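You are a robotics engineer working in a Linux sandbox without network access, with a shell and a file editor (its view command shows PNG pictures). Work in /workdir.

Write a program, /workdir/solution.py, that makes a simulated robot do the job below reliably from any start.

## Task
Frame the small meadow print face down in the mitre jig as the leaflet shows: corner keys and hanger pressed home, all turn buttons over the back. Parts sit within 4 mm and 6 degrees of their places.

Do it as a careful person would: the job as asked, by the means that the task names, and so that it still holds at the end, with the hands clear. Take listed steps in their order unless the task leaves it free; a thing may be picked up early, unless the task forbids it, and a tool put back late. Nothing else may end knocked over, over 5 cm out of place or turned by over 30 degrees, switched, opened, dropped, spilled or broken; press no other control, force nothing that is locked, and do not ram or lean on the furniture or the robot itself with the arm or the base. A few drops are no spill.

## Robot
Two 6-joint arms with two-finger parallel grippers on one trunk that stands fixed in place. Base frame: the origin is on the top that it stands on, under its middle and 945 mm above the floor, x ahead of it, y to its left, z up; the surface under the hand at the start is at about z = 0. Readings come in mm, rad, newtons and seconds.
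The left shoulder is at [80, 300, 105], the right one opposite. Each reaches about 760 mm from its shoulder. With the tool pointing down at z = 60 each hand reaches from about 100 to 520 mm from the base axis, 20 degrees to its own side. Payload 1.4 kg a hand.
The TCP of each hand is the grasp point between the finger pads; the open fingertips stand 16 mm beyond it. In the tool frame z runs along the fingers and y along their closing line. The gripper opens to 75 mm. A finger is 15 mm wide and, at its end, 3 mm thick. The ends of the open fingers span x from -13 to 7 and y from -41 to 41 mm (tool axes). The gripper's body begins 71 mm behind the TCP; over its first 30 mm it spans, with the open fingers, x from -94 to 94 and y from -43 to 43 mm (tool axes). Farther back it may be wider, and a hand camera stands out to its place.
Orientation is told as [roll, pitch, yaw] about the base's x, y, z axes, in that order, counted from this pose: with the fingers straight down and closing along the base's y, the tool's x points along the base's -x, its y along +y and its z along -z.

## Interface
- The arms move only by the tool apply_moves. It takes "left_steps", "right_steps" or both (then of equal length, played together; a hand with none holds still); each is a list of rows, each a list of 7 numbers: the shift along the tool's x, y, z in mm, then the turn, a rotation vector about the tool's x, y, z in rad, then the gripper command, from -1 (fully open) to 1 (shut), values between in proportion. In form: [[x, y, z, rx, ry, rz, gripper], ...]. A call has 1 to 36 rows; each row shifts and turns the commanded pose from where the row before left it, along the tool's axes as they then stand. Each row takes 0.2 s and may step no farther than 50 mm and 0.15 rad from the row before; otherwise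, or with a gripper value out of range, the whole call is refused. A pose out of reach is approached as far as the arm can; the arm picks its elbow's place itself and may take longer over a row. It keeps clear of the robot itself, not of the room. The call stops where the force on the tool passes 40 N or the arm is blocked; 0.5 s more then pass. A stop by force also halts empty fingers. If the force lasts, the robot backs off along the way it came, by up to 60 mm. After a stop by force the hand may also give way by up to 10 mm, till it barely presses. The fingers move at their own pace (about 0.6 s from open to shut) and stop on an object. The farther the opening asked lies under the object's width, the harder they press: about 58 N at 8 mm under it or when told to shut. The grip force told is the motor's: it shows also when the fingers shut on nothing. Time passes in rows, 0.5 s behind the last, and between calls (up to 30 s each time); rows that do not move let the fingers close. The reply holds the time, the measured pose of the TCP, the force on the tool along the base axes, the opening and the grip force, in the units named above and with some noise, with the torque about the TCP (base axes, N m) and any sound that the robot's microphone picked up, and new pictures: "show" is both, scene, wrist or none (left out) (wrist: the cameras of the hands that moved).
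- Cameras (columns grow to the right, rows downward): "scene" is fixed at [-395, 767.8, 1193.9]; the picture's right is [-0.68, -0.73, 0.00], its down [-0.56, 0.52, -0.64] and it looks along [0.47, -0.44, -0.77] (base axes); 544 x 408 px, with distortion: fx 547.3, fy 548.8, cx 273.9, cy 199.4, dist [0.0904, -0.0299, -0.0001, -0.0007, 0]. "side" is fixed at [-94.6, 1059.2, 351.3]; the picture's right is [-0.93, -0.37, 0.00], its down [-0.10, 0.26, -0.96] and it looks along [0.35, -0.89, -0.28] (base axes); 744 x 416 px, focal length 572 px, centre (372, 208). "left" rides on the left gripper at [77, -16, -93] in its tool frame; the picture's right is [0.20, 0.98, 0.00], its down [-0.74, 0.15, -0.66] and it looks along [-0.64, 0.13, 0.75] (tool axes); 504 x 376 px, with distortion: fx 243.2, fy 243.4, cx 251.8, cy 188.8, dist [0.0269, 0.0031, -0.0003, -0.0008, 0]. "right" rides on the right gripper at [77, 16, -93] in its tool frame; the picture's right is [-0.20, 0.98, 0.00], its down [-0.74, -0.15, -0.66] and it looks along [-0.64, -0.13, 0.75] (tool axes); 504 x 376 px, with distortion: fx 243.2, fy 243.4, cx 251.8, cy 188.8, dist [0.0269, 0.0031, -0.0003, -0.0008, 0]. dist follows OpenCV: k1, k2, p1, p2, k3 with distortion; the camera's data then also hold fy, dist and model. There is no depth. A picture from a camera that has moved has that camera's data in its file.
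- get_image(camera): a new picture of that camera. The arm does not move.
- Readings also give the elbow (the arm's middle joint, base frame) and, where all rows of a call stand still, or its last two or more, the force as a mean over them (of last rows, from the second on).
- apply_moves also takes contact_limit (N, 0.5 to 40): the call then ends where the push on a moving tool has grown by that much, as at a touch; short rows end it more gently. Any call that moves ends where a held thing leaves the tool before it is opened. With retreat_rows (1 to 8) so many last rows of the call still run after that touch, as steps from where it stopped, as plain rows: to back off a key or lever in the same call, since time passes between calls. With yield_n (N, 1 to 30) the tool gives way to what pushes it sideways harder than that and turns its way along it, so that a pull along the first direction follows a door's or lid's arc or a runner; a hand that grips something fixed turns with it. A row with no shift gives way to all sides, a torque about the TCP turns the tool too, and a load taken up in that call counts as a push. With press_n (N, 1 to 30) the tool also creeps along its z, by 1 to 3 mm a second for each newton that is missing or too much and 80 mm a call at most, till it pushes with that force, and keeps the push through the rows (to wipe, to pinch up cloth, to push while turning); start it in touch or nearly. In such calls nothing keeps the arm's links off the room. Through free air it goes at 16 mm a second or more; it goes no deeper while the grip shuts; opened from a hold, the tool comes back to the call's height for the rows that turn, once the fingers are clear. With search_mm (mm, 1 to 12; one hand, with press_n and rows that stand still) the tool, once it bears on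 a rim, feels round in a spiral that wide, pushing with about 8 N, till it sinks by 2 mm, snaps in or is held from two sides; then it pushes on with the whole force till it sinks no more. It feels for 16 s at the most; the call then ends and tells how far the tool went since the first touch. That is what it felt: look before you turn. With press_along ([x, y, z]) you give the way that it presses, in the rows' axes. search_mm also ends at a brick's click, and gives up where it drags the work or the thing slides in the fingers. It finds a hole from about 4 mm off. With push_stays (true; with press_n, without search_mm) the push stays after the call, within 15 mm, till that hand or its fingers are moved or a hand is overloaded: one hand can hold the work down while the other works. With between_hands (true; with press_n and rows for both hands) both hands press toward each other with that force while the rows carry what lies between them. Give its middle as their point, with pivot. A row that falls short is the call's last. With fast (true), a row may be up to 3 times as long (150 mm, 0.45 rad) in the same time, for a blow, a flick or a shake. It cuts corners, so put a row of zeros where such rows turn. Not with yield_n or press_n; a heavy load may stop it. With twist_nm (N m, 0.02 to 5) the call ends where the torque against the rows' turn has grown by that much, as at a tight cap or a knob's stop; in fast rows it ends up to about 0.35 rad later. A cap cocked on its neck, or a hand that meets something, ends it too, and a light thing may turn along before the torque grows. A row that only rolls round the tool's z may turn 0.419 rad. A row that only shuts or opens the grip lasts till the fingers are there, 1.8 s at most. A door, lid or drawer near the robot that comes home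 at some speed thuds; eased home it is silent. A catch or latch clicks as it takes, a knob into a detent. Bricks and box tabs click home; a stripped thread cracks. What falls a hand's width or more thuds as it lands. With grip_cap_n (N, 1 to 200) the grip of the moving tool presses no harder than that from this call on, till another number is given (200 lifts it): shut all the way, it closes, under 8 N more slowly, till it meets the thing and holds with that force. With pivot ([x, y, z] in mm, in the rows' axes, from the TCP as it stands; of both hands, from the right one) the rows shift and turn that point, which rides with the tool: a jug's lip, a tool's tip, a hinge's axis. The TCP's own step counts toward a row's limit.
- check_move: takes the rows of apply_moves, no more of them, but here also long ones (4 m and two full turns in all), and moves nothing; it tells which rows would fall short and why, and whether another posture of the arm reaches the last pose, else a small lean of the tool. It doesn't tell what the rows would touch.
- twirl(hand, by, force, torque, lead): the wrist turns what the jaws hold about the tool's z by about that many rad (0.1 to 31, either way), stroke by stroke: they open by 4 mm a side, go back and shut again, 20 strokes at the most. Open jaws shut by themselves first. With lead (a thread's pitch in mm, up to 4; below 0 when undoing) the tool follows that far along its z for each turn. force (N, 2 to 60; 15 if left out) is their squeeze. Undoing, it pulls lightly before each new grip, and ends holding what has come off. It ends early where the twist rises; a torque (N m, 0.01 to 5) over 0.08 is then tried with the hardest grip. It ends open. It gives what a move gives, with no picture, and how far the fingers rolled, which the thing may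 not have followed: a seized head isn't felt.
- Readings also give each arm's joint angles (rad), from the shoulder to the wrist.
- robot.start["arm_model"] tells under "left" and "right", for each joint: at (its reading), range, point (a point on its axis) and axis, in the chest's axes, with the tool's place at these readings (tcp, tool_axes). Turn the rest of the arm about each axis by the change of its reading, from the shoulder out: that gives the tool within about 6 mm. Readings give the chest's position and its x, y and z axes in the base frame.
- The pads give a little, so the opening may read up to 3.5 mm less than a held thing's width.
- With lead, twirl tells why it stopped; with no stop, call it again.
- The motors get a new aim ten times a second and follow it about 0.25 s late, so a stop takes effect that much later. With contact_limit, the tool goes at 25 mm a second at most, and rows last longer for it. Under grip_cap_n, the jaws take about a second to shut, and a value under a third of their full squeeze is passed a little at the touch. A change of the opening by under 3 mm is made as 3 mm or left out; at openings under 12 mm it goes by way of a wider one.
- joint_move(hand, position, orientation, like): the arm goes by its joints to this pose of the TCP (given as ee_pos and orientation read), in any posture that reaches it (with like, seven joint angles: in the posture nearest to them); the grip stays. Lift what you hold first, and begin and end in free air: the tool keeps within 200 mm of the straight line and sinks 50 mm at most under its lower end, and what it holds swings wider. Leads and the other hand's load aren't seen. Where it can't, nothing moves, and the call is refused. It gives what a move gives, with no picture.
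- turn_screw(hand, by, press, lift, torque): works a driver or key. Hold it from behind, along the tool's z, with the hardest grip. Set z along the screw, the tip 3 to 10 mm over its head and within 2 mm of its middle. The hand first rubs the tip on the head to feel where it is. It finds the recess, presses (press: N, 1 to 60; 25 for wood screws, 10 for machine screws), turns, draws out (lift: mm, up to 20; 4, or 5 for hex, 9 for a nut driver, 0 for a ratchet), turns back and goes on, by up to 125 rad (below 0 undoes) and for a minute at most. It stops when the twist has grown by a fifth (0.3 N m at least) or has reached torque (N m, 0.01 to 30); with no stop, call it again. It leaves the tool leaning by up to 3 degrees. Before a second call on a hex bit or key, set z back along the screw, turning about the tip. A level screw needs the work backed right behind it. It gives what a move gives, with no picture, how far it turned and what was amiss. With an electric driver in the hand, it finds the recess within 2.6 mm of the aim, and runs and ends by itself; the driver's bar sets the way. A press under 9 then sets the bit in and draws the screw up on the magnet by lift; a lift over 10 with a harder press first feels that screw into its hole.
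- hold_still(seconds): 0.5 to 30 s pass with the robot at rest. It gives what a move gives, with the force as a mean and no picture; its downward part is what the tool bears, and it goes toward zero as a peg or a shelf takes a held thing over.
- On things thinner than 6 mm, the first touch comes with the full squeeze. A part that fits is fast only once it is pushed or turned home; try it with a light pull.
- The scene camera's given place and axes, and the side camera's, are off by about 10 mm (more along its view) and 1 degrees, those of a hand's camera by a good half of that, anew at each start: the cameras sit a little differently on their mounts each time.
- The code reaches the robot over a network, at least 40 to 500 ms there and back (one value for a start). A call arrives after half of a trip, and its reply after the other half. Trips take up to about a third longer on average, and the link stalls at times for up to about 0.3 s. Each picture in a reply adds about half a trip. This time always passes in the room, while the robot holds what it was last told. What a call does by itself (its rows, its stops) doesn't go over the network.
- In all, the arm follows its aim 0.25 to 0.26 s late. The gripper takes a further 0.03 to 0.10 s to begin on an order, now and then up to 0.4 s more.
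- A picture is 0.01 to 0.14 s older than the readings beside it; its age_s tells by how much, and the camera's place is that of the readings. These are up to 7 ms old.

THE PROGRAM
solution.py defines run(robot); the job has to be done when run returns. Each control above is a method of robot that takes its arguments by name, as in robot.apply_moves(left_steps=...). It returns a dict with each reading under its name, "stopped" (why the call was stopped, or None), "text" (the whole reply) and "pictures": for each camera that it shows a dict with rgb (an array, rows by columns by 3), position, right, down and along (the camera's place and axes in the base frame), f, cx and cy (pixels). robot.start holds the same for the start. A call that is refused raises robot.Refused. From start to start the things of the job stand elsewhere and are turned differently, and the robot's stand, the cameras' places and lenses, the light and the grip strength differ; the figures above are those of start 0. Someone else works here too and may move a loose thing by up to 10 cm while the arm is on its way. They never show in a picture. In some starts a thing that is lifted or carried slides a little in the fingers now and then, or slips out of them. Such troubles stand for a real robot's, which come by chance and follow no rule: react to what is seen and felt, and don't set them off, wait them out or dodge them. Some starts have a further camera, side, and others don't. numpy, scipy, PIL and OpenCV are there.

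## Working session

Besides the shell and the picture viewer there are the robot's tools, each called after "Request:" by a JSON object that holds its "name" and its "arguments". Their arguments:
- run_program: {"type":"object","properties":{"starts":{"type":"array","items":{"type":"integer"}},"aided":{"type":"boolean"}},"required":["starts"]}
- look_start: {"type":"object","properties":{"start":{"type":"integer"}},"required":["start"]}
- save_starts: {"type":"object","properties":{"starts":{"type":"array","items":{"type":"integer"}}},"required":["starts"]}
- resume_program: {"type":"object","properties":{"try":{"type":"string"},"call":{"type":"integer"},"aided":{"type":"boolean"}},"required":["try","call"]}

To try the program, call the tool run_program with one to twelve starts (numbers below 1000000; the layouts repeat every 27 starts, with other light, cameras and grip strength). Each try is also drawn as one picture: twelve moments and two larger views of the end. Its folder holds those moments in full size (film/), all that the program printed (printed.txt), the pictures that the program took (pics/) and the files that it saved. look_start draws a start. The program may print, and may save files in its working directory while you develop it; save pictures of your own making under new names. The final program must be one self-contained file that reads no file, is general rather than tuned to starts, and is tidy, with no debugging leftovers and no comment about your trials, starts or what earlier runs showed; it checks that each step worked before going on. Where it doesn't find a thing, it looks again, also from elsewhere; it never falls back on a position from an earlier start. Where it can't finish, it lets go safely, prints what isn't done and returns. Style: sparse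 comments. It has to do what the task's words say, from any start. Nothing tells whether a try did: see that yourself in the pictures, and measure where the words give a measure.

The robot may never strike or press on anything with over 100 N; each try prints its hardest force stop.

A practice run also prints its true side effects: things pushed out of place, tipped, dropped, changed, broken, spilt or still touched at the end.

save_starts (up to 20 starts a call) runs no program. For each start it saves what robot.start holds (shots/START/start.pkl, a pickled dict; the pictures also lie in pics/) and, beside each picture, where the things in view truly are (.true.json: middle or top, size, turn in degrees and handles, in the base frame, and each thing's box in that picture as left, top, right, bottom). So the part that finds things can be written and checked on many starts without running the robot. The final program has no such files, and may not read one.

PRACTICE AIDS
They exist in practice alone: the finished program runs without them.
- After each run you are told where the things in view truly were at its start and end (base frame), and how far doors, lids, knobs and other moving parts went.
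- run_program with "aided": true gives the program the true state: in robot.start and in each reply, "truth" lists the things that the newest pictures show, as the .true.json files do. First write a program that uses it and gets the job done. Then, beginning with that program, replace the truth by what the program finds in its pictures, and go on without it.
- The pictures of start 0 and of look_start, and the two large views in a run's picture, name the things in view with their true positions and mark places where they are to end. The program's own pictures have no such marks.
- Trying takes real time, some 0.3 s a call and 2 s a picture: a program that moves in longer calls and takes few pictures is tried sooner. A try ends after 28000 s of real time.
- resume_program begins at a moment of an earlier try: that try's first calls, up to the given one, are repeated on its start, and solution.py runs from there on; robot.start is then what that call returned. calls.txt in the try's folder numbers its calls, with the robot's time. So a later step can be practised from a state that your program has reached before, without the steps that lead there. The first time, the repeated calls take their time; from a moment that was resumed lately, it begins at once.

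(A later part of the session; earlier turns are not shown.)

```bash
cd /workdir && cat src/e_arm.py src/f_job.py
```

```text
# ---------------------------------------------------------------- moving an arm

FRICTION = np.array([4.2, 15, 6, 7.5, 7.5, 7]) / 1000
SCATTER = np.array([1.2, 3, 6, 4, 2, 2]) / 1000
OPEN = 75.


class Slipped(Failed):
    """The held thing left the fingers."""


class Short(Failed):
    """An arm fell short of a pose."""


def box(T, x0, x1, y0, y1, z0, z1):
    """An obstacle: the pose of its middle, inverted, and its half sizes."""
    low, high = np.array([x0, y0, z0]), np.array([x1, y1, z1])
    return inv(T @ pose((low + high) / 2)), abs(high - low) / 2


def box_gaps(balls, boxes):
    """Least distance from balls (x, y, z, radius) to each box."""
    M, half = np.array([b[0] for b in boxes]), np.array([b[1] for b in boxes])
    d = abs(balls[:, :3] @ M[:, :3, :3].transpose(0, 2, 1) + M[:, None, :3, 3]) - half[:, None]
    return (norm(np.maximum(d, 0), axis=2) + np.minimum(d.max(2), 0) - balls[:, 3]).min(1)


def ball_gap(a, b):
    return (norm(a[:, None, :3] - b[None, :, :3], axis=2) - a[:, 3:] - b[:, 3]).min()


def beads(points, radius, step):
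    """Balls along a polyline."""
    points = np.array(points, float)
    P = np.vstack([np.linspace(a, b, int(norm(b - a) / step) + 2) for a, b in zip(points, points[1:])])
    return np.c_[P, np.full(len(P), radius)]


def moved(T, balls):
    return np.c_[app(T, balls[:, :3]), balls[:, 3]]


FINGER_BALLS = np.vstack([beads([(4, 1.5, -58), (4, 1.5, 14.5), (-5, 1.5, 14.5), (-33, 3, -16), (-78, 5, -60)], 1.5, 11),
                          beads([(4, 3, 3), (4, 7, -14), (4, 23, -52), (4, 23, -66), (-75, 20, -66)], 1.5, 14)])


class Arm:
    def __init__(self, job, name):
        self.job, self.name, self.side = job, name, 1 if name == 'left' else -1
        self.cal, self.mount = Calibration(self.side), nominal_mount(self.side)
        self.fix, self.way, self.droop, self.q = np.eye(4), np.zeros(6), np.zeros(6), None
        self.gap, self.load, self.hold = OPEN, None, np.eye(4)
        self.update(job.robot.start)
        self.aim, self.aim_known = self.read, False
        self.body = np.array([(x, y, -82, 24) for x in (-72, -40, -8) for y in (-22, 22)] +
                             [(-44, 0, -118, 34), (77, -16 * self.side, -97, 21), (35, -8 * self.side, -105, 16)], float)
        self.parked = np.array([.85 * self.side, -.55, 1.85, 1.35, 0, 0])
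        self.parked_balls = self.balls(self.parked)[-23:]

    def update(self, reply):
        self.read = pose(reply[self.name + '_ee_pos'], Rotation.from_euler('xyz', reply[self.name + '_orientation']).as_matrix() @ DOWN)
        q = joints_for(self.side, self.read)
        if self.q is not None:
            self.way = np.clip(self.way + (q - self.q) / .0024, -1, 1)
        self.q, self.opening = q, reply[self.name + '_opening']
        self.force = np.array(reply[self.name + '_contact_force'])

    @property
    def T(self):
        return self.fix @ self.cal.pose(self.q, self.way)

    @property
    def other(self):
        return self.job.right if self.side > 0 else self.job.left

    def joints(self, T, way=0.):
        return self.cal.joints(inv(self.fix) @ T, way)

    # clearance

    def hand_balls(self, gap=None):
        fingers = FINGER_BALLS + [0, (self.gap if gap is None else gap) / 2, 0, 0]
        return np.vstack([fingers, fingers * [1, -1, 1, 1], self.body])

    def balls(self, q, gap=None, loaded=True):
        T, P, A = chain(self.side, q + self.cal.offset)
        links = [[(*P[4], 36), (*(P[4] + 48 * A[4]), 36), (*(P[3] + 40 * A[4]), 32)],
                 np.c_[np.linspace(P[3], P[2], 6), [40, 36, 36, 40, 45, 50]], np.c_[np.linspace(P[2], P[1], 5), [45] * 5]]
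        hand = self.hand_balls(gap)
        if loaded and self.load:
            hand = np.vstack([hand, moved(self.hold, self.load.kind.balls)])
        return moved(self.fix @ self.cal.base, np.vstack([moved(T, hand)] + links))

    def clearance(self, q, gap=None, skip=(), other=True):
        """Least distance from the arm and its load to the room, the mast and the other arm, as it is or else parked."""
        if margin(q) < 0:
            return -np.inf
        B, skip = self.balls(q, gap), (*skip, self.load)
        least = min(box_gaps(B[:-1], [b for name, b in self.job.obstacles.items() if name not in skip]).min(),
                    (norm(B[:, :2], axis=1) - B[:, 3]).min() - 65,
                    ball_gap(B[:-14], np.array([(60, 300 * self.side, *ball) for ball in ((15, 46), (55, 46), (105, 60))])))
        return min(least, ball_gap(B, self.other.balls(self.other.q)) - 10 if other else ball_gap(B, self.other.parked_balls) - 35)

    def room(self, T, gap=None, skip=(), other=False):
        return self.clearance(self.joints(T), gap, skip, other)

    # rows

    def send(self, aims, gap=None):
        """Plays these commanded poses."""
        self.gap = self.gap if gap is None else gap
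        grip = float(np.clip(1 - 2 * self.gap / OPEN, -1, 1))
        path = [self.aim]
        for aim in aims:
            distance, angle = apart(path[-1], aim)
            n, last = int(max(distance / 45, angle / 8)) + 1, path[-1]
            path += [blend(last, aim, (i + 1) / n) for i in range(n)]
        rows = [[*map(float, untwist(inv(a) @ b)), grip] for a, b in zip(path, path[1:])]
        for i in range(0, len(rows), 36):
            reply = self.job.call('apply_moves', **{self.name + '_steps': rows[i:i + 36]})
            if reply['stopped'] or any('reach' in key for key in reply):
                self.aim, self.aim_known = self.read, False
                if 'left the tool' in (reply['stopped'] or ''):
                    raise Slipped(f'something slipped out of the {self.name} hand')
                raise Short(f"the {self.name} arm was stopped: {reply['stopped'] or 'out of reach'}")
        self.aim = path[-1]

    def aim_at(self, q):
        return chain(self.side, np.clip(q, LOW - .03, HIGH + .03))[0]

    def lag(self):
        """How far each joint's command leads it, beyond what holds it against gravity."""
        return joints_for(self.side, self.aim) - self.q - self.droop

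    def follow(self, qs, learn=True):
        """Goes through these joint angles, leading each joint by its friction."""
        lead, aims, first, last = np.clip(self.lag() / FRICTION, -1, 1), [], self.q, self.q
        for q in qs:
            lead = np.clip(lead + (q - last) / .002, -1, 1)
            aims.append(self.aim_at(q + self.droop + lead * FRICTION))
            last = q
        self.send(aims + aims[-1:])
        if learn:
            self.droop = self.droop + .4 * (abs(self.q - first) > .015) * np.clip(self.lag() - lead * FRICTION, -.02, .02)

    def settle(self, T, across=.5, height=.8, angle=.8, point=(0, 0, TIP), tries=14, way=UP):
        """Brings a point of the tool to its place in small steps, by the joints that are likeliest to get it there."""
        weights = np.diag(1 / np.r_[across, across, height, [rad(angle)] * 3])
        weights[:2, 2] = -way[:2] / way[2] / across
        for _ in range(tries):
            now = self.T
            e = weights @ np.r_[app(T, point) - app(now, point), rotvec(T[:3, :3] @ now[:3, :3].T)]
            if max(norm(e[:2]), abs(e[2]), norm(e[3:])) < 1:
                return True
            ideal, P, A = chain(self.side, self.q + self.cal.offset)
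            J = weights @ np.c_[np.cross(A, app(ideal, point) - P), A].T
            options = []
            for used in list(itertools.product((False, True), repeat=6))[1:]:
                dq = np.zeros(6)
                dq[list(used)] = np.linalg.lstsq(J[:, used], e, rcond=None)[0]
                scatter = np.minimum(SCATTER, .4 * SCATTER + .4 * abs(dq)) * used
                options.append((norm(e - J @ dq) ** 2 + norm(J * scatter) ** 2, dq))
            dq = min(options, key=lambda o: o[0])[1]
            lag, sign = self.lag(), np.sign(dq)
            lag = np.where(dq == 0, lag, sign * np.clip(lag * sign, .8 * FRICTION, FRICTION + .02))
            self.send([self.aim_at(self.q + self.droop + lag + dq)] * 2)
        return False

    def dip(self, T, point, rise, depth):
        """Lowers a point of the tool through its place at T by the shoulder alone, while friction holds the other joints."""
        q, shoulder = self.joints(T), np.eye(6)[1]
        _, P, A = chain(self.side, q + self.cal.offset)
        way = np.cross(A[1], app(T, point) - P[1])
        start = self.fix @ self.cal.pose(q + shoulder * rise / way[2])
        self.move(start, 8)
        n = _S['calls']  # DEV
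        self.settle(start, .35, 1.6, 1, point, 18, way)
        e = app(self.T, point) - app(T, point); say('dip', _S['calls'] - n, e - way * e[2] / way[2], e[2]); q0 = self.q  # DEV
        angle = (app(T, point)[2] - depth - app(self.T, point)[2]) / way[2] + FRICTION[1]
        rest = self.q + self.droop + self.lag() / 2
        self.send([self.aim_at(rest + shoulder * (angle - self.lag()[1] / 2) * t) for t in (0, .4, .7, 1, 1)])
        e = app(self.T, point) - app(T, point); say('dipped', e - way * e[2] / way[2], e[2], (self.q - q0) * 1000, self.force)  # DEV

    def wiggle(self, T, radius, turns=2, start=None):
        """Circles on the way to a pose, so that friction holds neither the joints nor a part that is being set in."""
        angles = np.arange(8 * turns + 3) * np.pi / 4
        radii = radius * np.minimum(1, np.minimum(angles + .8, angles[-1] - angles) / 2.3)
        centres = [T if start is None else blend(start, T, t) for t in ramp(angles, 0, angles[-8])]
        qs = [self.joints(shift(r * np.cos(a), r * np.sin(a)) @ centre) for r, a, centre in zip(radii, angles, centres)]
        if min(map(margin, qs)) < -.03:
            return self.move(T)
        self.send([self.aim_at(q + self.droop) for q in qs])

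    def line(self, T, step=25., start=None):
        start = self.T if start is None else start
        distance, angle = apart(start, T)
        n = int(max(distance / step, angle / min(6, step / 2))) + 1
        return [self.joints(blend(start, T, (i + 1) / n)) for i in range(n)]

    def move(self, T, step=15.):
        """Straight to a pose, without looking for obstacles."""
        qs = self.line(T, step)
        if min(map(margin, qs)) < -.03:
            raise Failed(f'the {self.name} arm cannot reach')
        self.follow(qs)

    def above(self, T, height):
        """The pose so much higher, leaning forward where the arm is at its end."""
        heading = rad(self.heading_to(T[:3, 3]))
        for lean in range(0, 50, 4):
            goal = pose(T[:3, 3] + UP * height, rot(rad(lean) * np.array([np.sin(heading), -np.cos(heading), 0])) @ T[:3, :3])
            if margin(self.joints(goal)) > .01:
                return goal
        raise Failed(f'the {self.name} arm cannot rise')

    def lift(self, height, step=15.):
        first = shift(z=min(height, 25)) @ self.T
        if height > 25 and margin(self.joints(first)) > 0:
            return self.follow(self.line(first, step) + self.line(self.above(self.T, height), step, first))
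        return self.move(self.above(self.T, height), step)

    def fingers(self, gap):
        self.send([self.aim] * 3, gap)

    def push(self, force):
        """Bears down till something snaps home or the force is reached, and comes back."""
        start, depth = self.aim, 0.
        while not self.job.snapped and self.force[2] < force and depth < 85:
            depth += np.clip((force - self.force[2]) / 1.2, 3, 12)
            self.send([shift(z=-depth) @ start] * 3)
            say('push', depth, self.force, app(self.T, (0, 0, TIP)), self.job.snapped)
        self.send([shift(z=-depth * t) @ start for t in (.7, .4, .1)])

    def renew_aim(self):
        """A stop or a push leaves the commanded pose unknown; this sets it anew, in free air."""
        if not self.aim_known:
            angles = Rotation.from_matrix(self.read[:3, :3] @ DOWN).as_euler('xyz')
            aim = self.read
            self.job.call('joint_move', hand=self.name, position=aim[:3, 3].tolist(), orientation=angles.tolist(),
                          like=self.job.reply[self.name + '_joint angles'])
            self.aim, self.aim_known = aim, True

    # planning

    def between(self, a, b):
        n = int(max(abs(b - a).max() / .09, apart(chain(self.side, a)[0], chain(self.side, b)[0])[0] / 28)) + 1
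        return [a + (b - a) * (i + 1) / n for i in range(n)]

    def route(self, goal, skip=()):
        """Legs of joint angles that lead to the goal, clear of everything."""
        start = self.q
        ends = self.clearance(np.clip(start, LOW, HIGH), skip=skip), self.clearance(goal, skip=skip)
        if ends[1] < 0:
            raise Failed(f'the {self.name} arm has no room at its goal')
        near = [chain(self.side, q)[0][:3, 3] for q in (start, goal)]

        def free(qs):
            for q in qs:
                if margin(q) < -.035:
                    return False
                p = chain(self.side, q)[0][:3, 3]
                need = min([18] + [e - 3 + .15 * norm(p - at) for e, at in zip(ends, near)])
                if self.clearance(np.clip(q, LOW, HIGH), skip=skip) < need:
                    return False
            return True

        line = self.line(self.fix @ self.cal.pose(goal))
        if free(line) and abs(np.diff([start] + line, axis=0)).max() < .3:
            return [line]
        if free(self.between(start, goal)):
            return [self.between(start, goal)]
        trees = [(start, None)], [(goal, None)]
        for i in range(1500):
            spread = .15 + i / 400
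            target = np.clip(start + (goal - start) * self.job.random.random() +
                             self.job.random.normal(0, spread, 6) * [1, .8, .8, 1, .6, 1], LOW + .12, HIGH - .12)
            joined = []
            for tree in trees:
                node = min(tree, key=lambda n: norm(n[0] - target))
                if free(self.between(node[0], target)[::-1]):
                    tree.append((target, node))
                    joined.append(tree[-1])
            if len(joined) == 2:
                path = []
                for node in joined:
                    path.reverse()
                    while node:
                        path.append(node[0])
                        node = node[1]
                legs, i = [], 0
                while i < len(path) - 1:
                    j = next(j for j in range(len(path) - 1, i, -1) if j <= i + 1 or free(self.between(path[i], path[j])))
                    legs.append(self.between(path[i], path[j]))
                    i = j
                return legs
        raise Failed(f'the {self.name} arm finds no way')

    def travel(self, T, skip=()):
        if apart(self.T, T)[0] > 90:
            self.fix = np.eye(4)
        if self.other.in_way(self, T):
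            self.other.park()
        self.go(self.joints(T), skip)

    def go(self, q, skip=()):
        for last in False, False, True:
            try:
                self.renew_aim()
                for leg in self.route(q, skip):
                    self.follow(leg)
                return
            except Short:
                if last:
                    raise

    def in_way(self, mover, T):
        if self.load is not None or margin(mover.joints(T)) < 0:
            return False
        return ball_gap(mover.balls(mover.joints(T)), self.balls(self.q)) < 80

    def park(self):
        if abs(self.q - self.parked).max() > .1:
            self.go(self.parked)

    # looking

    def look(self):
        self.send([self.aim])
        data = self.job.call('get_image', camera=self.name)['pictures'][self.name]
        pic = Picture(data, self.mount, self.opening, self.T @ self.mount)
        pic.data, self.picture = data, pic
        pic.hide(np.vstack([self.balls(self.q)[-14:], self.other.balls(self.other.q, loaded=False)]))
        return pic

    def viewpoint(self, target, distance, heading, tilt, roll=0., ahead=20.):
        """Tool pose whose camera has the target this far off, in the free part of its picture."""
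        R = downward((0, 0, 0), heading, tilt, roll)[:3, :3]
        ray = R @ np.array([-np.sin(rad(ahead)), .06 * self.side, np.cos(rad(ahead))])
        return pose(np.asarray(target) - ray * distance - R @ self.mount[:3, 3], R)

    def heading_to(self, p):
        return np.degrees(np.arctan2(p[1] - 300 * self.side, p[0] - 60))

    def view(self, target, distance, heading=None, tilt=0., ahead=20.):
        """Goes to the nearest possible viewpoint to the one asked for, and takes a picture."""
        self.gap = self.gap if self.load else OPEN
        heading = self.heading_to(target) if heading is None else heading
        options = itertools.product((0, 15, -15, 30, -30, 50, -50, 75, -75, 105, -105, 180), (0, -15, 10, 20, 32, 45),
                                    (0, 25, 55, 90), (0, -12, 12))
        for dh, dt, dd, da in sorted(options, key=lambda o: abs(o[0]) + 2 * abs(o[1]) + .7 * o[2] + 1.5 * abs(o[3])):
            T = self.viewpoint(target, distance + dd, heading + dh, tilt + dt, 0, ahead + da)
            if margin(self.joints(T)) > .03 and self.room(T, other=self.other.load is not None) > 14:
                self.travel(T)
                return self.job.look(self)
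        raise Failed(f'the {self.name} arm cannot look there')


# ---------------------------------------------------------------- the job

class Station:
    """The robot, the jig and what stands around them."""

    def __init__(self, robot):
        self.robot, self.reply, self.calibrated, self.snapped = robot, robot.start, False, False
        self.random = np.random.default_rng(0)
        self.left, self.right = Arm(self, 'left'), Arm(self, 'right')
        self.arms = self.left, self.right
        room = np.eye(4)
        self.obstacles = {'bench': box(room, -300, 900, -1200, 1200, -100, 0), 'wall': box(room, 640, 900, -1200, 1200, 0, 900),
                          'leaflet': box(room, 430, 640, -330, 380, 0, 150), 'unseen': box(room, 230, 640, -700, 700, 0, 135)}

    def call(self, name, **arguments):
        reply = getattr(self.robot, name)(**arguments)
        self.snapped |= 'snap' in (reply.get('heard') or '')
        if 'left_ee_pos' in reply:
            self.reply = reply
            for arm in self.arms:
                arm.update(reply)
        return reply

    def look(self, arm):
        return arm.look()

    def spot_jig(self, pic):
        """The jig's fit in a picture, starting from its arrow on the blue plate."""
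        best = None
        for blob in pic.blobs('yellow', 120):
            P = pic.on_level(blob, JIG_LEVEL + PLATE_TOP)
            middle = P.mean(0)
            around = pic.read('blue', middle + np.array(ring(circle(45), 0)))
            if (around > .5).sum() < 9:
                continue
            for yaw in range(0, 360, 20):
                T = flat(middle[0], middle[1], JIG_LEVEL, yaw)
                probes = app(T, ring([(22, 0), (3, 18), (3, -18), (-22, 0), (-12, 20), (-12, -20), (22, 17), (22, -17)], PLATE_TOP))
                if np.nansum((pic.read('yellow', probes) - .5) * np.repeat([1, -1], 4)) > 2.4:
                    fit = Fit([pic], JIG, T, [20, 20, 25, 6, 6, 10], (25, 16, 10, 6, 3, 2))
                    best = fit if best is None or fit.count > best.count else best
        return best if best and best.share > .6 and best.count > 150 else None

    def find_jig(self):
        for arm in self.arms:
            arm.lift(50)
        for arm in self.arms:
            arm.park()
        for y, arm in itertools.product((60, -60, 180), self.arms):
            fit = self.spot_jig(arm.view((300, y * arm.side, 0), 360, -60 * arm.side, 15))
            if fit:
                return flat(*fit.T[:2, 3], JIG_LEVEL, yaw_of(fit.T))
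        raise Failed('the jig was not found')

    def set_jig(self, J):
        self.jig = J
        self.obstacles['jig'] = box(J, -108, 108, -135, 135, -JIG_LEVEL, 0)
        self.obstacles['plate'] = box(J, -58, 58, -84, 84, 0, PLATE_TOP)
        for a, b in itertools.product((1, -1), repeat=2):
            self.obstacles[f'side block {a} {b}'] = box(J, a * 90, a * 104, b * 70, b * 129, 0, 10)
            self.obstacles[f'end block {a} {b}'] = box(J, a * 45, a * 104, b * 115, b * 129, 0, 10)
        self.set_leaflet(J @ shift(125, 0, -JIG_LEVEL), 260)

    def set_leaflet(self, T, half):
        self.obstacles['leaflet'] = box(T @ turn(y=30), -5, 200, -half, half, 0, 310)

    def find_leaflet(self, pics):
        starts = [self.jig @ shift(138, y, -JIG_LEVEL) for y in (0, 28, -28, 56, -56)]
        fit = best_fit(pics, LEAFLET.among(starts[0], [(JIG, self.jig)]), starts, [10, 20, 0, 0, 0, 3], (25, 16, 10, 6, 3, 2), .6)
        say('leaflet', fit.share, tw(inv(self.jig) @ fit.T))
        if fit.share > .42:
            self.set_leaflet(fit.T, 212)

    def calibration_poses(self, arm, count):
        """Well spread views of the jig."""
        poses = []
        for _ in range(3000):
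            heading, tilt, roll, distance = self.random.uniform((-115, -15, -25, 185), (115, 50, 25, 260))
            T = arm.viewpoint(self.jig[:3, 3], distance, arm.heading_to(self.jig[:3, 3]) + heading, tilt, roll)
            if margin(arm.joints(T)) > .1 and arm.room(T) > 25:
                poses.append(T)
            if len(poses) == 150:
                break
        Q = np.array([arm.joints(T) for T in poses]) * [3, 2, 2, 1.5, 1.5, 1]
        chosen = [int(norm(Q - Q.mean(0), axis=1).argmin())]
        while len(chosen) < count:
            chosen.append(int(norm(Q[:, None] - Q[chosen], axis=2).min(1).argmax()))
        return [poses[i] for i in sorted(chosen, key=lambda i: Q[i, 5])]

    def calibrate(self):
        """Learns where each camera sits and how each arm's readings err, from views of the jig."""
        rough = self.find_jig()
        self.set_jig(rough)
        self.obstacles['unseen'] = box(rough, -70, 340, -800, -165, -JIG_LEVEL, 123)
        self.obstacles['low'] = box(np.eye(4), 0, 640, -700, 750, 0, 30)
        views, pics, x = [], [], np.zeros(63)
        for arm in self.arms:
            arm.other.park()
            shots = []
            for i, T in enumerate(self.calibration_poses(arm, 9)):
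                arm.gap = (OPEN, 45)[i % 2]
                arm.travel(T)
                shots.append((arm.look(), arm.q, arm.way))
            arm.mount, share = fit_mount([s[0] for s in shots], arm.side)
            for pic, q, way in shots:
                pic = Picture(pic.data, arm.mount, pic.opening, arm.cal.pose(q, way) @ arm.mount)
                fit = self.spot_jig(pic)
                if fit:
                    views.append((arm.side, q, way, arm.mount @ inv(pic.T) @ fit.T))
                    pics.append(pic)
            if share < .5 or sum(v[0] == arm.side for v in views) < 5:
                raise Failed(f'the {arm.name} camera could not be calibrated')
            for _ in range(2):
                x, cals, J = fit_calibration(views, rough, x)
            self.left.cal, self.right.cal = cals[1], cals[-1]
            self.set_jig(J)
            arm.gap = OPEN
            arm.park()
        for pic, (*_, seen) in zip(pics, views):
            pic.T = self.jig @ inv(seen) @ pic.mount
        self.find_leaflet(pics)
        self.calibrated = True
```

```bash
cd /workdir && cat src/g_things.py src/d_models.py
```

```text
# ---------------------------------------------------------------- finding the loose parts

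class Kind:
    """A sort of part: its looks, its extent, and its grasps; the rough ones only get it out of a tight spot."""

    def __init__(self, name, shape, extent, balls, width, grasps, rough=(), turns=(0,)):
        self.name, self.shape, self.extent, self.balls, self.width, self.turns = name, shape, extent, balls, width, turns
        self.grasps, self.exact = [*grasps, *rough], len(grasps)


class Thing:
    def __init__(self, kind, T, score=0.):
        self.kind, self.T, self.score, self.placed = kind, T, score, False

    def box(self):
        return box(self.T, *self.kind.extent)

    def distance(self, p):
        return box_gaps(np.array([[*p, 0]]), [self.box()])[0]


def grasp(x, y, z, heading, pitch):
    """Tool pose on a part, with the fingers' lowest corner at height z."""
    return downward((x, y, z + 5.7 * abs(np.sin(rad(pitch)))), heading, pitch) @ shift(z=-TIP)


def rough_grasps(z):
    return [(2 + abs(pitch) / 15 + 3 * (heading % 90 > 0), grasp(0, 0, z, heading, pitch))
            for heading in range(0, 360, 18) for pitch in (0, 18, 35, 50, -20)]


def moulding_kind(name):
    half = LENGTHS[name] / 2
    balls = np.vstack([beads([(14 - half, 0, 11), (half - 14, 0, 11)], 15, 14), beads([(3 - half, -12, 11), (half - 3, -12, 11)], 5, 60)])
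    grasps = [(abs(x) / 20 + (pitch / 14) ** 2, grasp(x, -3, 10.5, heading, pitch))
              for x in (0, 22, -22, 40, -40) for heading in (0, 180) for pitch in (0, 12, 25, 40, -10)]
    return Kind(name, MOULDINGS[name], (-half, half, -15, 15, 0, DEPTH), balls, 24., grasps)


def edge_grasp(name, x, y, direction):
    """Tool pose that pinches a sheet at this point of its edge, the fingers pointing this way in its plane."""
    return flat(x, y, THICKNESS[name] / 2, direction) @ pose(R=np.array([[0., 0, 1], [-1, 0, 0], [0, -1, 0]])) @ shift(z=BITE - TIP)


def sheet_kind(name):
    w, h = SHEET
    outline = ring(rect(-w, w, -h, h, 6), 1)
    balls = np.vstack([beads(outline + outline[:1], 8, 20), beads([(0, -45, 1), (0, 45, 1)], 8, 50)])
    grasps = [(abs(y + 35) / 40 + abs(pitch) / 15, edge_grasp(name, w, y, 180 + pitch)) for y in (-65, -35, -22) for pitch in (0, 12, 22, 30, 38)]
    return Kind(name, SHEETS[name], (-w, w, -h, h, 0, THICKNESS[name]), balls, THICKNESS[name], grasps)


BITE = 17.
SMALL = 'key', 'hanger'
KINDS = {name: moulding_kind(name) for name in LENGTHS} | {name: sheet_kind(name) for name in THICKNESS}
KINDS['key'] = Kind('key', KEY, (-10, 10, -6, 6, 0, 16), beads([(-5, 0, 7), (5, 0, 7)], 7, 10), 20.,
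                    [(abs(pitch) / 10, grasp(0, 0, 8, heading, pitch)) for heading in (90, -90) for pitch in (0, 10, 22, 35, -10)],
                    rough_grasps(6), (0, 180))
KINDS['hanger'] = Kind('hanger', HANGER, (-9, 28, -9, 9, 0, 9), beads([(0, 0, 7), (20, 0, 7)], 8, 10), 18.,
                       [((pitch / 12) ** 2 + abs(wrap(heading, 180)) / 30, grasp(0, 0, 1, heading, pitch))
                        for heading in (0, 180, 15, -15, 165, -165) for pitch in (0, 10, 20, 30, -10)], rough_grasps(3))


def lying(T, level):
    return flat(T[0, 3], T[1, 3], level, yaw_of(T))


def spot_mouldings(pics, jig, cell=2.5):
    """Mouldings in these pictures: a match of their footprints in a view from above, then of their outlines."""
    X, Y = np.meshgrid(np.arange(-40, 660, cell), np.arange(-720, 880, cell), indexing='ij')
    on_jig = (abs(app(inv(jig), np.stack([X, Y, X * 0], -1))[..., :2]) < [108, 135]).all(-1)
    level, total, count = on_jig * (JIG_LEVEL + PLATE_TOP), np.zeros(X.shape), np.zeros(X.shape)
    for pic in pics:
        seen = np.minimum(*[pic.read('solid', np.stack([X, Y, level + z], -1)) for z in (3, 18)])
        weight = ~np.isnan(seen) / (1 + (np.hypot(X - pic.T[0, 3], Y - pic.T[1, 3]) / 200) ** 4)
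        total, count = total + weight * np.nan_to_num(seen - .5), count + weight
    top = (total / (count + .01)).astype(np.float32)
    u, v = np.meshgrid(*[np.arange(-56, 57) * cell] * 2, indexing='ij')
    guesses = []
    for name, length in LENGTHS.items():
        scores = []
        for yaw in rad(np.arange(0, 180, 4)):
            along, across = abs(u * np.cos(yaw) + v * np.sin(yaw)) - length / 2, abs(v * np.cos(yaw) - u * np.sin(yaw))
            parts = (along < -20) & (across < 9), (along < -20) & (across > 18) & (across < 26), (along > 0) & (along < 18) & (across < 12)
            kernel = sum(w * part / part.sum() for w, part in zip((1.2, -.5, -.3), parts))
            scores.append(cv2.filter2D(top, -1, kernel.astype(np.float32), borderType=cv2.BORDER_CONSTANT))
        best, yaws = np.max(scores, 0), np.argmax(scores, 0) * 4.
        for i, j in np.argwhere((best > .42) & (best == cv2.dilate(best, np.ones((9, 9))))):
            guesses.append((best[i, j], KINDS[name], flat(X[i, j], Y[i, j], level[i, j], yaws[i, j])))
    found = []
    for _, kind, T in sorted(guesses, key=lambda g: -g[0])[:24]:
        if any(thing.distance(T[:3, 3]) < 3 for thing in found):
            continue
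        others = [(thing.kind.shape, thing.T) for thing in found]
        near = sorted((pic for pic in pics if pic.pixels(app(T, [(x, 0, 10) for x in (-80, -40, 0, 40, 80)]))[1].sum() > 1),
                      key=lambda pic: norm(pic.T[:3, 3] - T[:3, 3]))[:3]
        slack = [6, 4, 6] if T[2, 3] else [1, .5, .5]
        fit = max((Fit(near, kind.shape.among(S, others), S, [10, 5, *slack, 4], (10, 6, 4, 2))
                   for S in (T @ shift(y=3), T @ turn(z=180) @ shift(y=3))), key=lambda fit: fit.share)
        fit = best_fit(near, kind.shape.among(fit.T, others), [fit.T @ shift(x) for x in (0, 6, -6)], [5, 2, *slack, 1], good=.7)
        beyond = app(fit.T, [[(a * (kind.extent[1] + 6), -6, z) for z in (2, 11, 20)] for a in (1, -1)])
        if fit.share > .5 and fit.count > 60 and np.any([pic.read('solid', beyond) < .2 for pic in pics], (0, 2)).all():
            found.append(Thing(kind, fit.T if T[2, 3] else lying(fit.T, 0), fit.share * fit.count ** .5))
    return found


def brass_patches(pic, ground):
    """Middles of the brass-coloured patches that are about as large as a key or a hanger."""
    for blob in pic.blobs('brass', 25):
        level = ground(pic, blob.mean(0))
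        if level is not None:
            middle = pic.on_level(blob.mean(0), level + 7)
            distance = norm(middle - pic.T[:3, 3])
            if distance < 560 and 80 < len(blob) * (distance / pic.f[0]) ** 2 / norm(pic.ray(blob.mean(0))) ** 3 < 1000:
                yield middle


def spot_small(pic, middle):
    """The key or hanger that makes this patch, by its silhouette; None if neither does."""
    level, r = middle[2] - 7, int(30 * pic.f[0] / app(inv(pic.T), middle)[2])
    uv = (pic.pixels(middle[None])[0].round() + np.stack(np.meshgrid(*[np.arange(-r, r + 1, 1 + r // 25)] * 2), -1)).reshape(-1, 2)
    uv = uv[(uv >= 0).all(1) & (uv < pic.size).all(1)]
    uv = uv[grab(pic.hidden, uv) < .5]
    D, brass = pic.ray(uv), grab(pic.maps['brass'], uv)
    guesses = []
    for kind in KINDS['key'], KINDS['hanger']:
        for yaw in range(0, 360 // len(kind.turns), 12):
            T = flat(middle[0], middle[1], level, yaw) @ shift(-np.mean(kind.extent[:2]) * .7)
            inside = kind.shape.seen_material(inv(pic.T) @ T, D) != 'none'
            guesses.append((np.minimum(inside, brass).sum() / (np.maximum(inside, brass).sum() + 1), kind, T))
    fits = [(Fit([pic], kind.shape, T, [4, 4, .5, .5, .5, 12], (5, 3, 2, 2)), kind)
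            for overlap, kind, T in sorted(guesses, key=lambda g: -g[0])[:5] if overlap > .5]
    if fits:
        fit, kind = max(fits, key=lambda f: f[0].share)
        if fit.share > .7 and fit.count > 14:
            return Thing(kind, lying(fit.T, level), fit.share * fit.count ** .5)


def rack_shape(names):
    shape = Shape().join(HOLDER)
    for name in set(names) - {'glazing'}:
        shape.join(SHEETS[name], in_rack(name))
    return shape


def spot_rack(pic, names):
    """Fit of the rack with these sheets in it, from the best match of its brown parts."""
    shape, best, guesses = rack_shape(names), None, []
    for blob in sorted(pic.blobs('solid', 350), key=len, reverse=True):
        guess = pic.on_level(blob.mean(0), 35)
        if 200 < guess[0] < 640 and all(norm(guess - other) > 110 for other in guesses):
            guesses.append(guess)
    for guess in guesses[:2]:
        middle, r = pic.pixels(np.array([[*guess[:2], 50.]]))[0][0], int(190 * pic.f[0] / norm(pic.T[:3, 3] - guess))
        uv = (middle + np.stack(np.meshgrid(*[np.arange(-r, r, max(3, r // 22))] * 2), -1)).reshape(-1, 2)
        uv = uv[(uv >= 0).all(1) & (uv < pic.size).all(1)]
        uv = uv[grab(pic.hidden, uv) < .5] if len(uv) else uv
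        if len(uv) < 200:
            continue
        D, brown = pic.ray(uv), grab(pic.maps['solid'], uv)

        def score(v):
            seen = shape.seen_material(inv(pic.T) @ flat(v[0], v[1], 0, v[2]), D)
            return np.where((seen == 'holder') | (seen == 'back'), brown - .45, -.2 * brown * (seen != 'none')).sum()

        starts = [np.array([guess[0] + x, guess[1] + y, yaw]) for x in (-50, 0, 50) for y in range(-90, 91, 18) for yaw in (-30, -15, 0, 15, 30)]
        for v in sorted(starts, key=score)[-3:]:
            for step in 16, 8, 8, 4, 4, 2:
                v = max((v + np.array(d) * [1.5, .7, .5] * step for d in itertools.product((0, -1, 1), repeat=3)), key=score)
            fit = Fit([pic], shape, flat(v[0], v[1], 0, v[2]), [6, 6, 2, .4, .4, 3], (9, 6, 4, 3, 2))
            best = fit if best is None or fit.count * fit.share > best.count * best.share else best
    return best if best and best.share > .55 and best.count > 150 else None


# ---------------------------------------------------------------- the kit

JIG_LEVEL = 12.
PLATE_TOP = 5.1
DEPTH, LIP = 22., 8.
LENGTHS = {'short': 178., 'long': 229.}
PIVOTS = {'short': (0.,), 'long': (-40., 40.)}
SIDES = {'right': ('short', flat(0, -99.5, 0, 0)), 'far': ('long', flat(74, 0, 0, 90)),
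         'near': ('long', flat(-74, 0, 0, -90)), 'left': ('short', flat(0, 99.5, 0, 180))}
SHEET = 63.5, 89.
THICKNESS = {'glazing': 2., 'mount': 2., 'print': 2., 'foam': 5., 'back': 3.}
RACK_SLOTS = {'print': 72.9, 'glazing': 36.9, 'foam': -.5, 'mount': -35.5, 'back': -71.8}
CORNERS = [flat(a * 74.6, b * 100.1, 0, -45 * a * b) for a in (1, -1) for b in (1, -1)]


def jig_shape():
    """Origin on the jig's floor, x along its arrow."""
    plate = (-58.6, 58.6, -84.05, 84.05)
    shape = Shape().add('blue', *prism(rect(*plate), 0, 1.6), ring(rect(*plate, 3.3), PLATE_TOP))
    for a, b in itertools.product((1, -1), repeat=2):
        for r in (a * 89.5, a * 103.5, b * 70, b * 129), (a * 44.5, a * 89.5, b * 115, b * 129):
            shape.add('blue', *prism(rect(*r), 0, 6.8), ring(rect(*r, 3.2), 10))
    for part in [(29.1, 0), (-3.4, 29.3), (-3.4, -29.3)], rect(-29.05, -3.4, -9.85, 9.85):
        shape.add('yellow', *prism(part, PLATE_TOP, PLATE_TOP + .1))
    return shape


def mitred(kind, y0, y1):
    half = LENGTHS[kind] / 2 - 15
    return [(y0 - half, y0), (half - y0, y0), (half - y1, y1), (y1 - half, y1)]


def moulding_shape(kind, buttons=True):
    """Origin under its middle, y towards the rebate."""
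    shape = Shape().add('wood', *prism(mitred(kind, -15, 9), 0, DEPTH)).add('wood', *prism(mitred(kind, 9, 15), 0, LIP))
    for x in PIVOTS[kind] if buttons else ():
        shape.join(BUTTON, shift(x, 2, DEPTH))
    return shape


def key_shape():
    """Origin under its middle, x along it."""
    shape = Shape()
    for a in (1, -1):
        shape.add('brass', ring([(0, -1.9), (a * 8.7, -4.1), (a * 8.7, 4.1), (0, 1.9)], 0),
                  *prism([(0, -3.05), (a * 9.94, -5.44), (a * 9.94, 5.44), (0, 3.05)], 3, 16))
    return shape


def sheet_shape(name):
    """Origin in the middle of its face, x towards its top, z through it to its back."""
    w, h = SHEET
    parts = [(-w, w, -h, h)] if name != 'mount' else [(-w, w, 66, h), (-w, w, -h, -66), (41.3, w, -66, 66), (-w, -41.3, -66, 66)]
    shape = Shape()
    for part in parts:
        shape.add(name, *prism(rect(*part), 0, THICKNESS[name]))
    return shape


def in_rack(name):
    return pose((0, RACK_SLOTS[name] + THICKNESS[name] / 2, 6 + SHEET[0]), np.array([[0., -1, 0], [0, 0, -1], [1, 0, 0]]))


JIG = jig_shape()
BUTTON = Shape().add('brass', *prism(rect(-4.5, 20, -4.9, 4.9), 0, 2)).add('brass', *prism(rect(8, 20, -1.5, 1.5), 2, 12))
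MOULDINGS = {kind: moulding_shape(kind) for kind in LENGTHS}
LEAFLET = Shape().add('paper', *[[(x, -210, 5.5), (x, 210, 5.5), (x + 149, 210, 263.5), (x + 149, -210, 263.5)] for x in (0, .2)])
KEY = key_shape()
KEY_SLOT = Shape()
for end in 10.2, -10.2:
    KEY_SLOT.add('slot', *prism([(0, -3.4), (end, -5.75), (end, 5.75), (0, 3.4)], DEPTH, DEPTH + .1))
HOLDER = Shape().add('holder', *prism(rect(-60, 60, -94.5, 94.5), 0, 26))
SHEETS = {name: sheet_shape(name) for name in THICKNESS}
POST, POST_AT = Shape().add('metal', *prism(circle(3.87), 4.9, 5)), 22.
HANGER = Shape().add('brass', *prism(circle(9.05), 0, 9)).add('brass', *prism(rect(6, 27.9, -7.7, 7.7), 0, 2))
HANGER.add('hole', *prism(circle(4.2), 9, 9.05)).add('hole', *prism(circle(3.95, 19.8), 2, 2.05))
```

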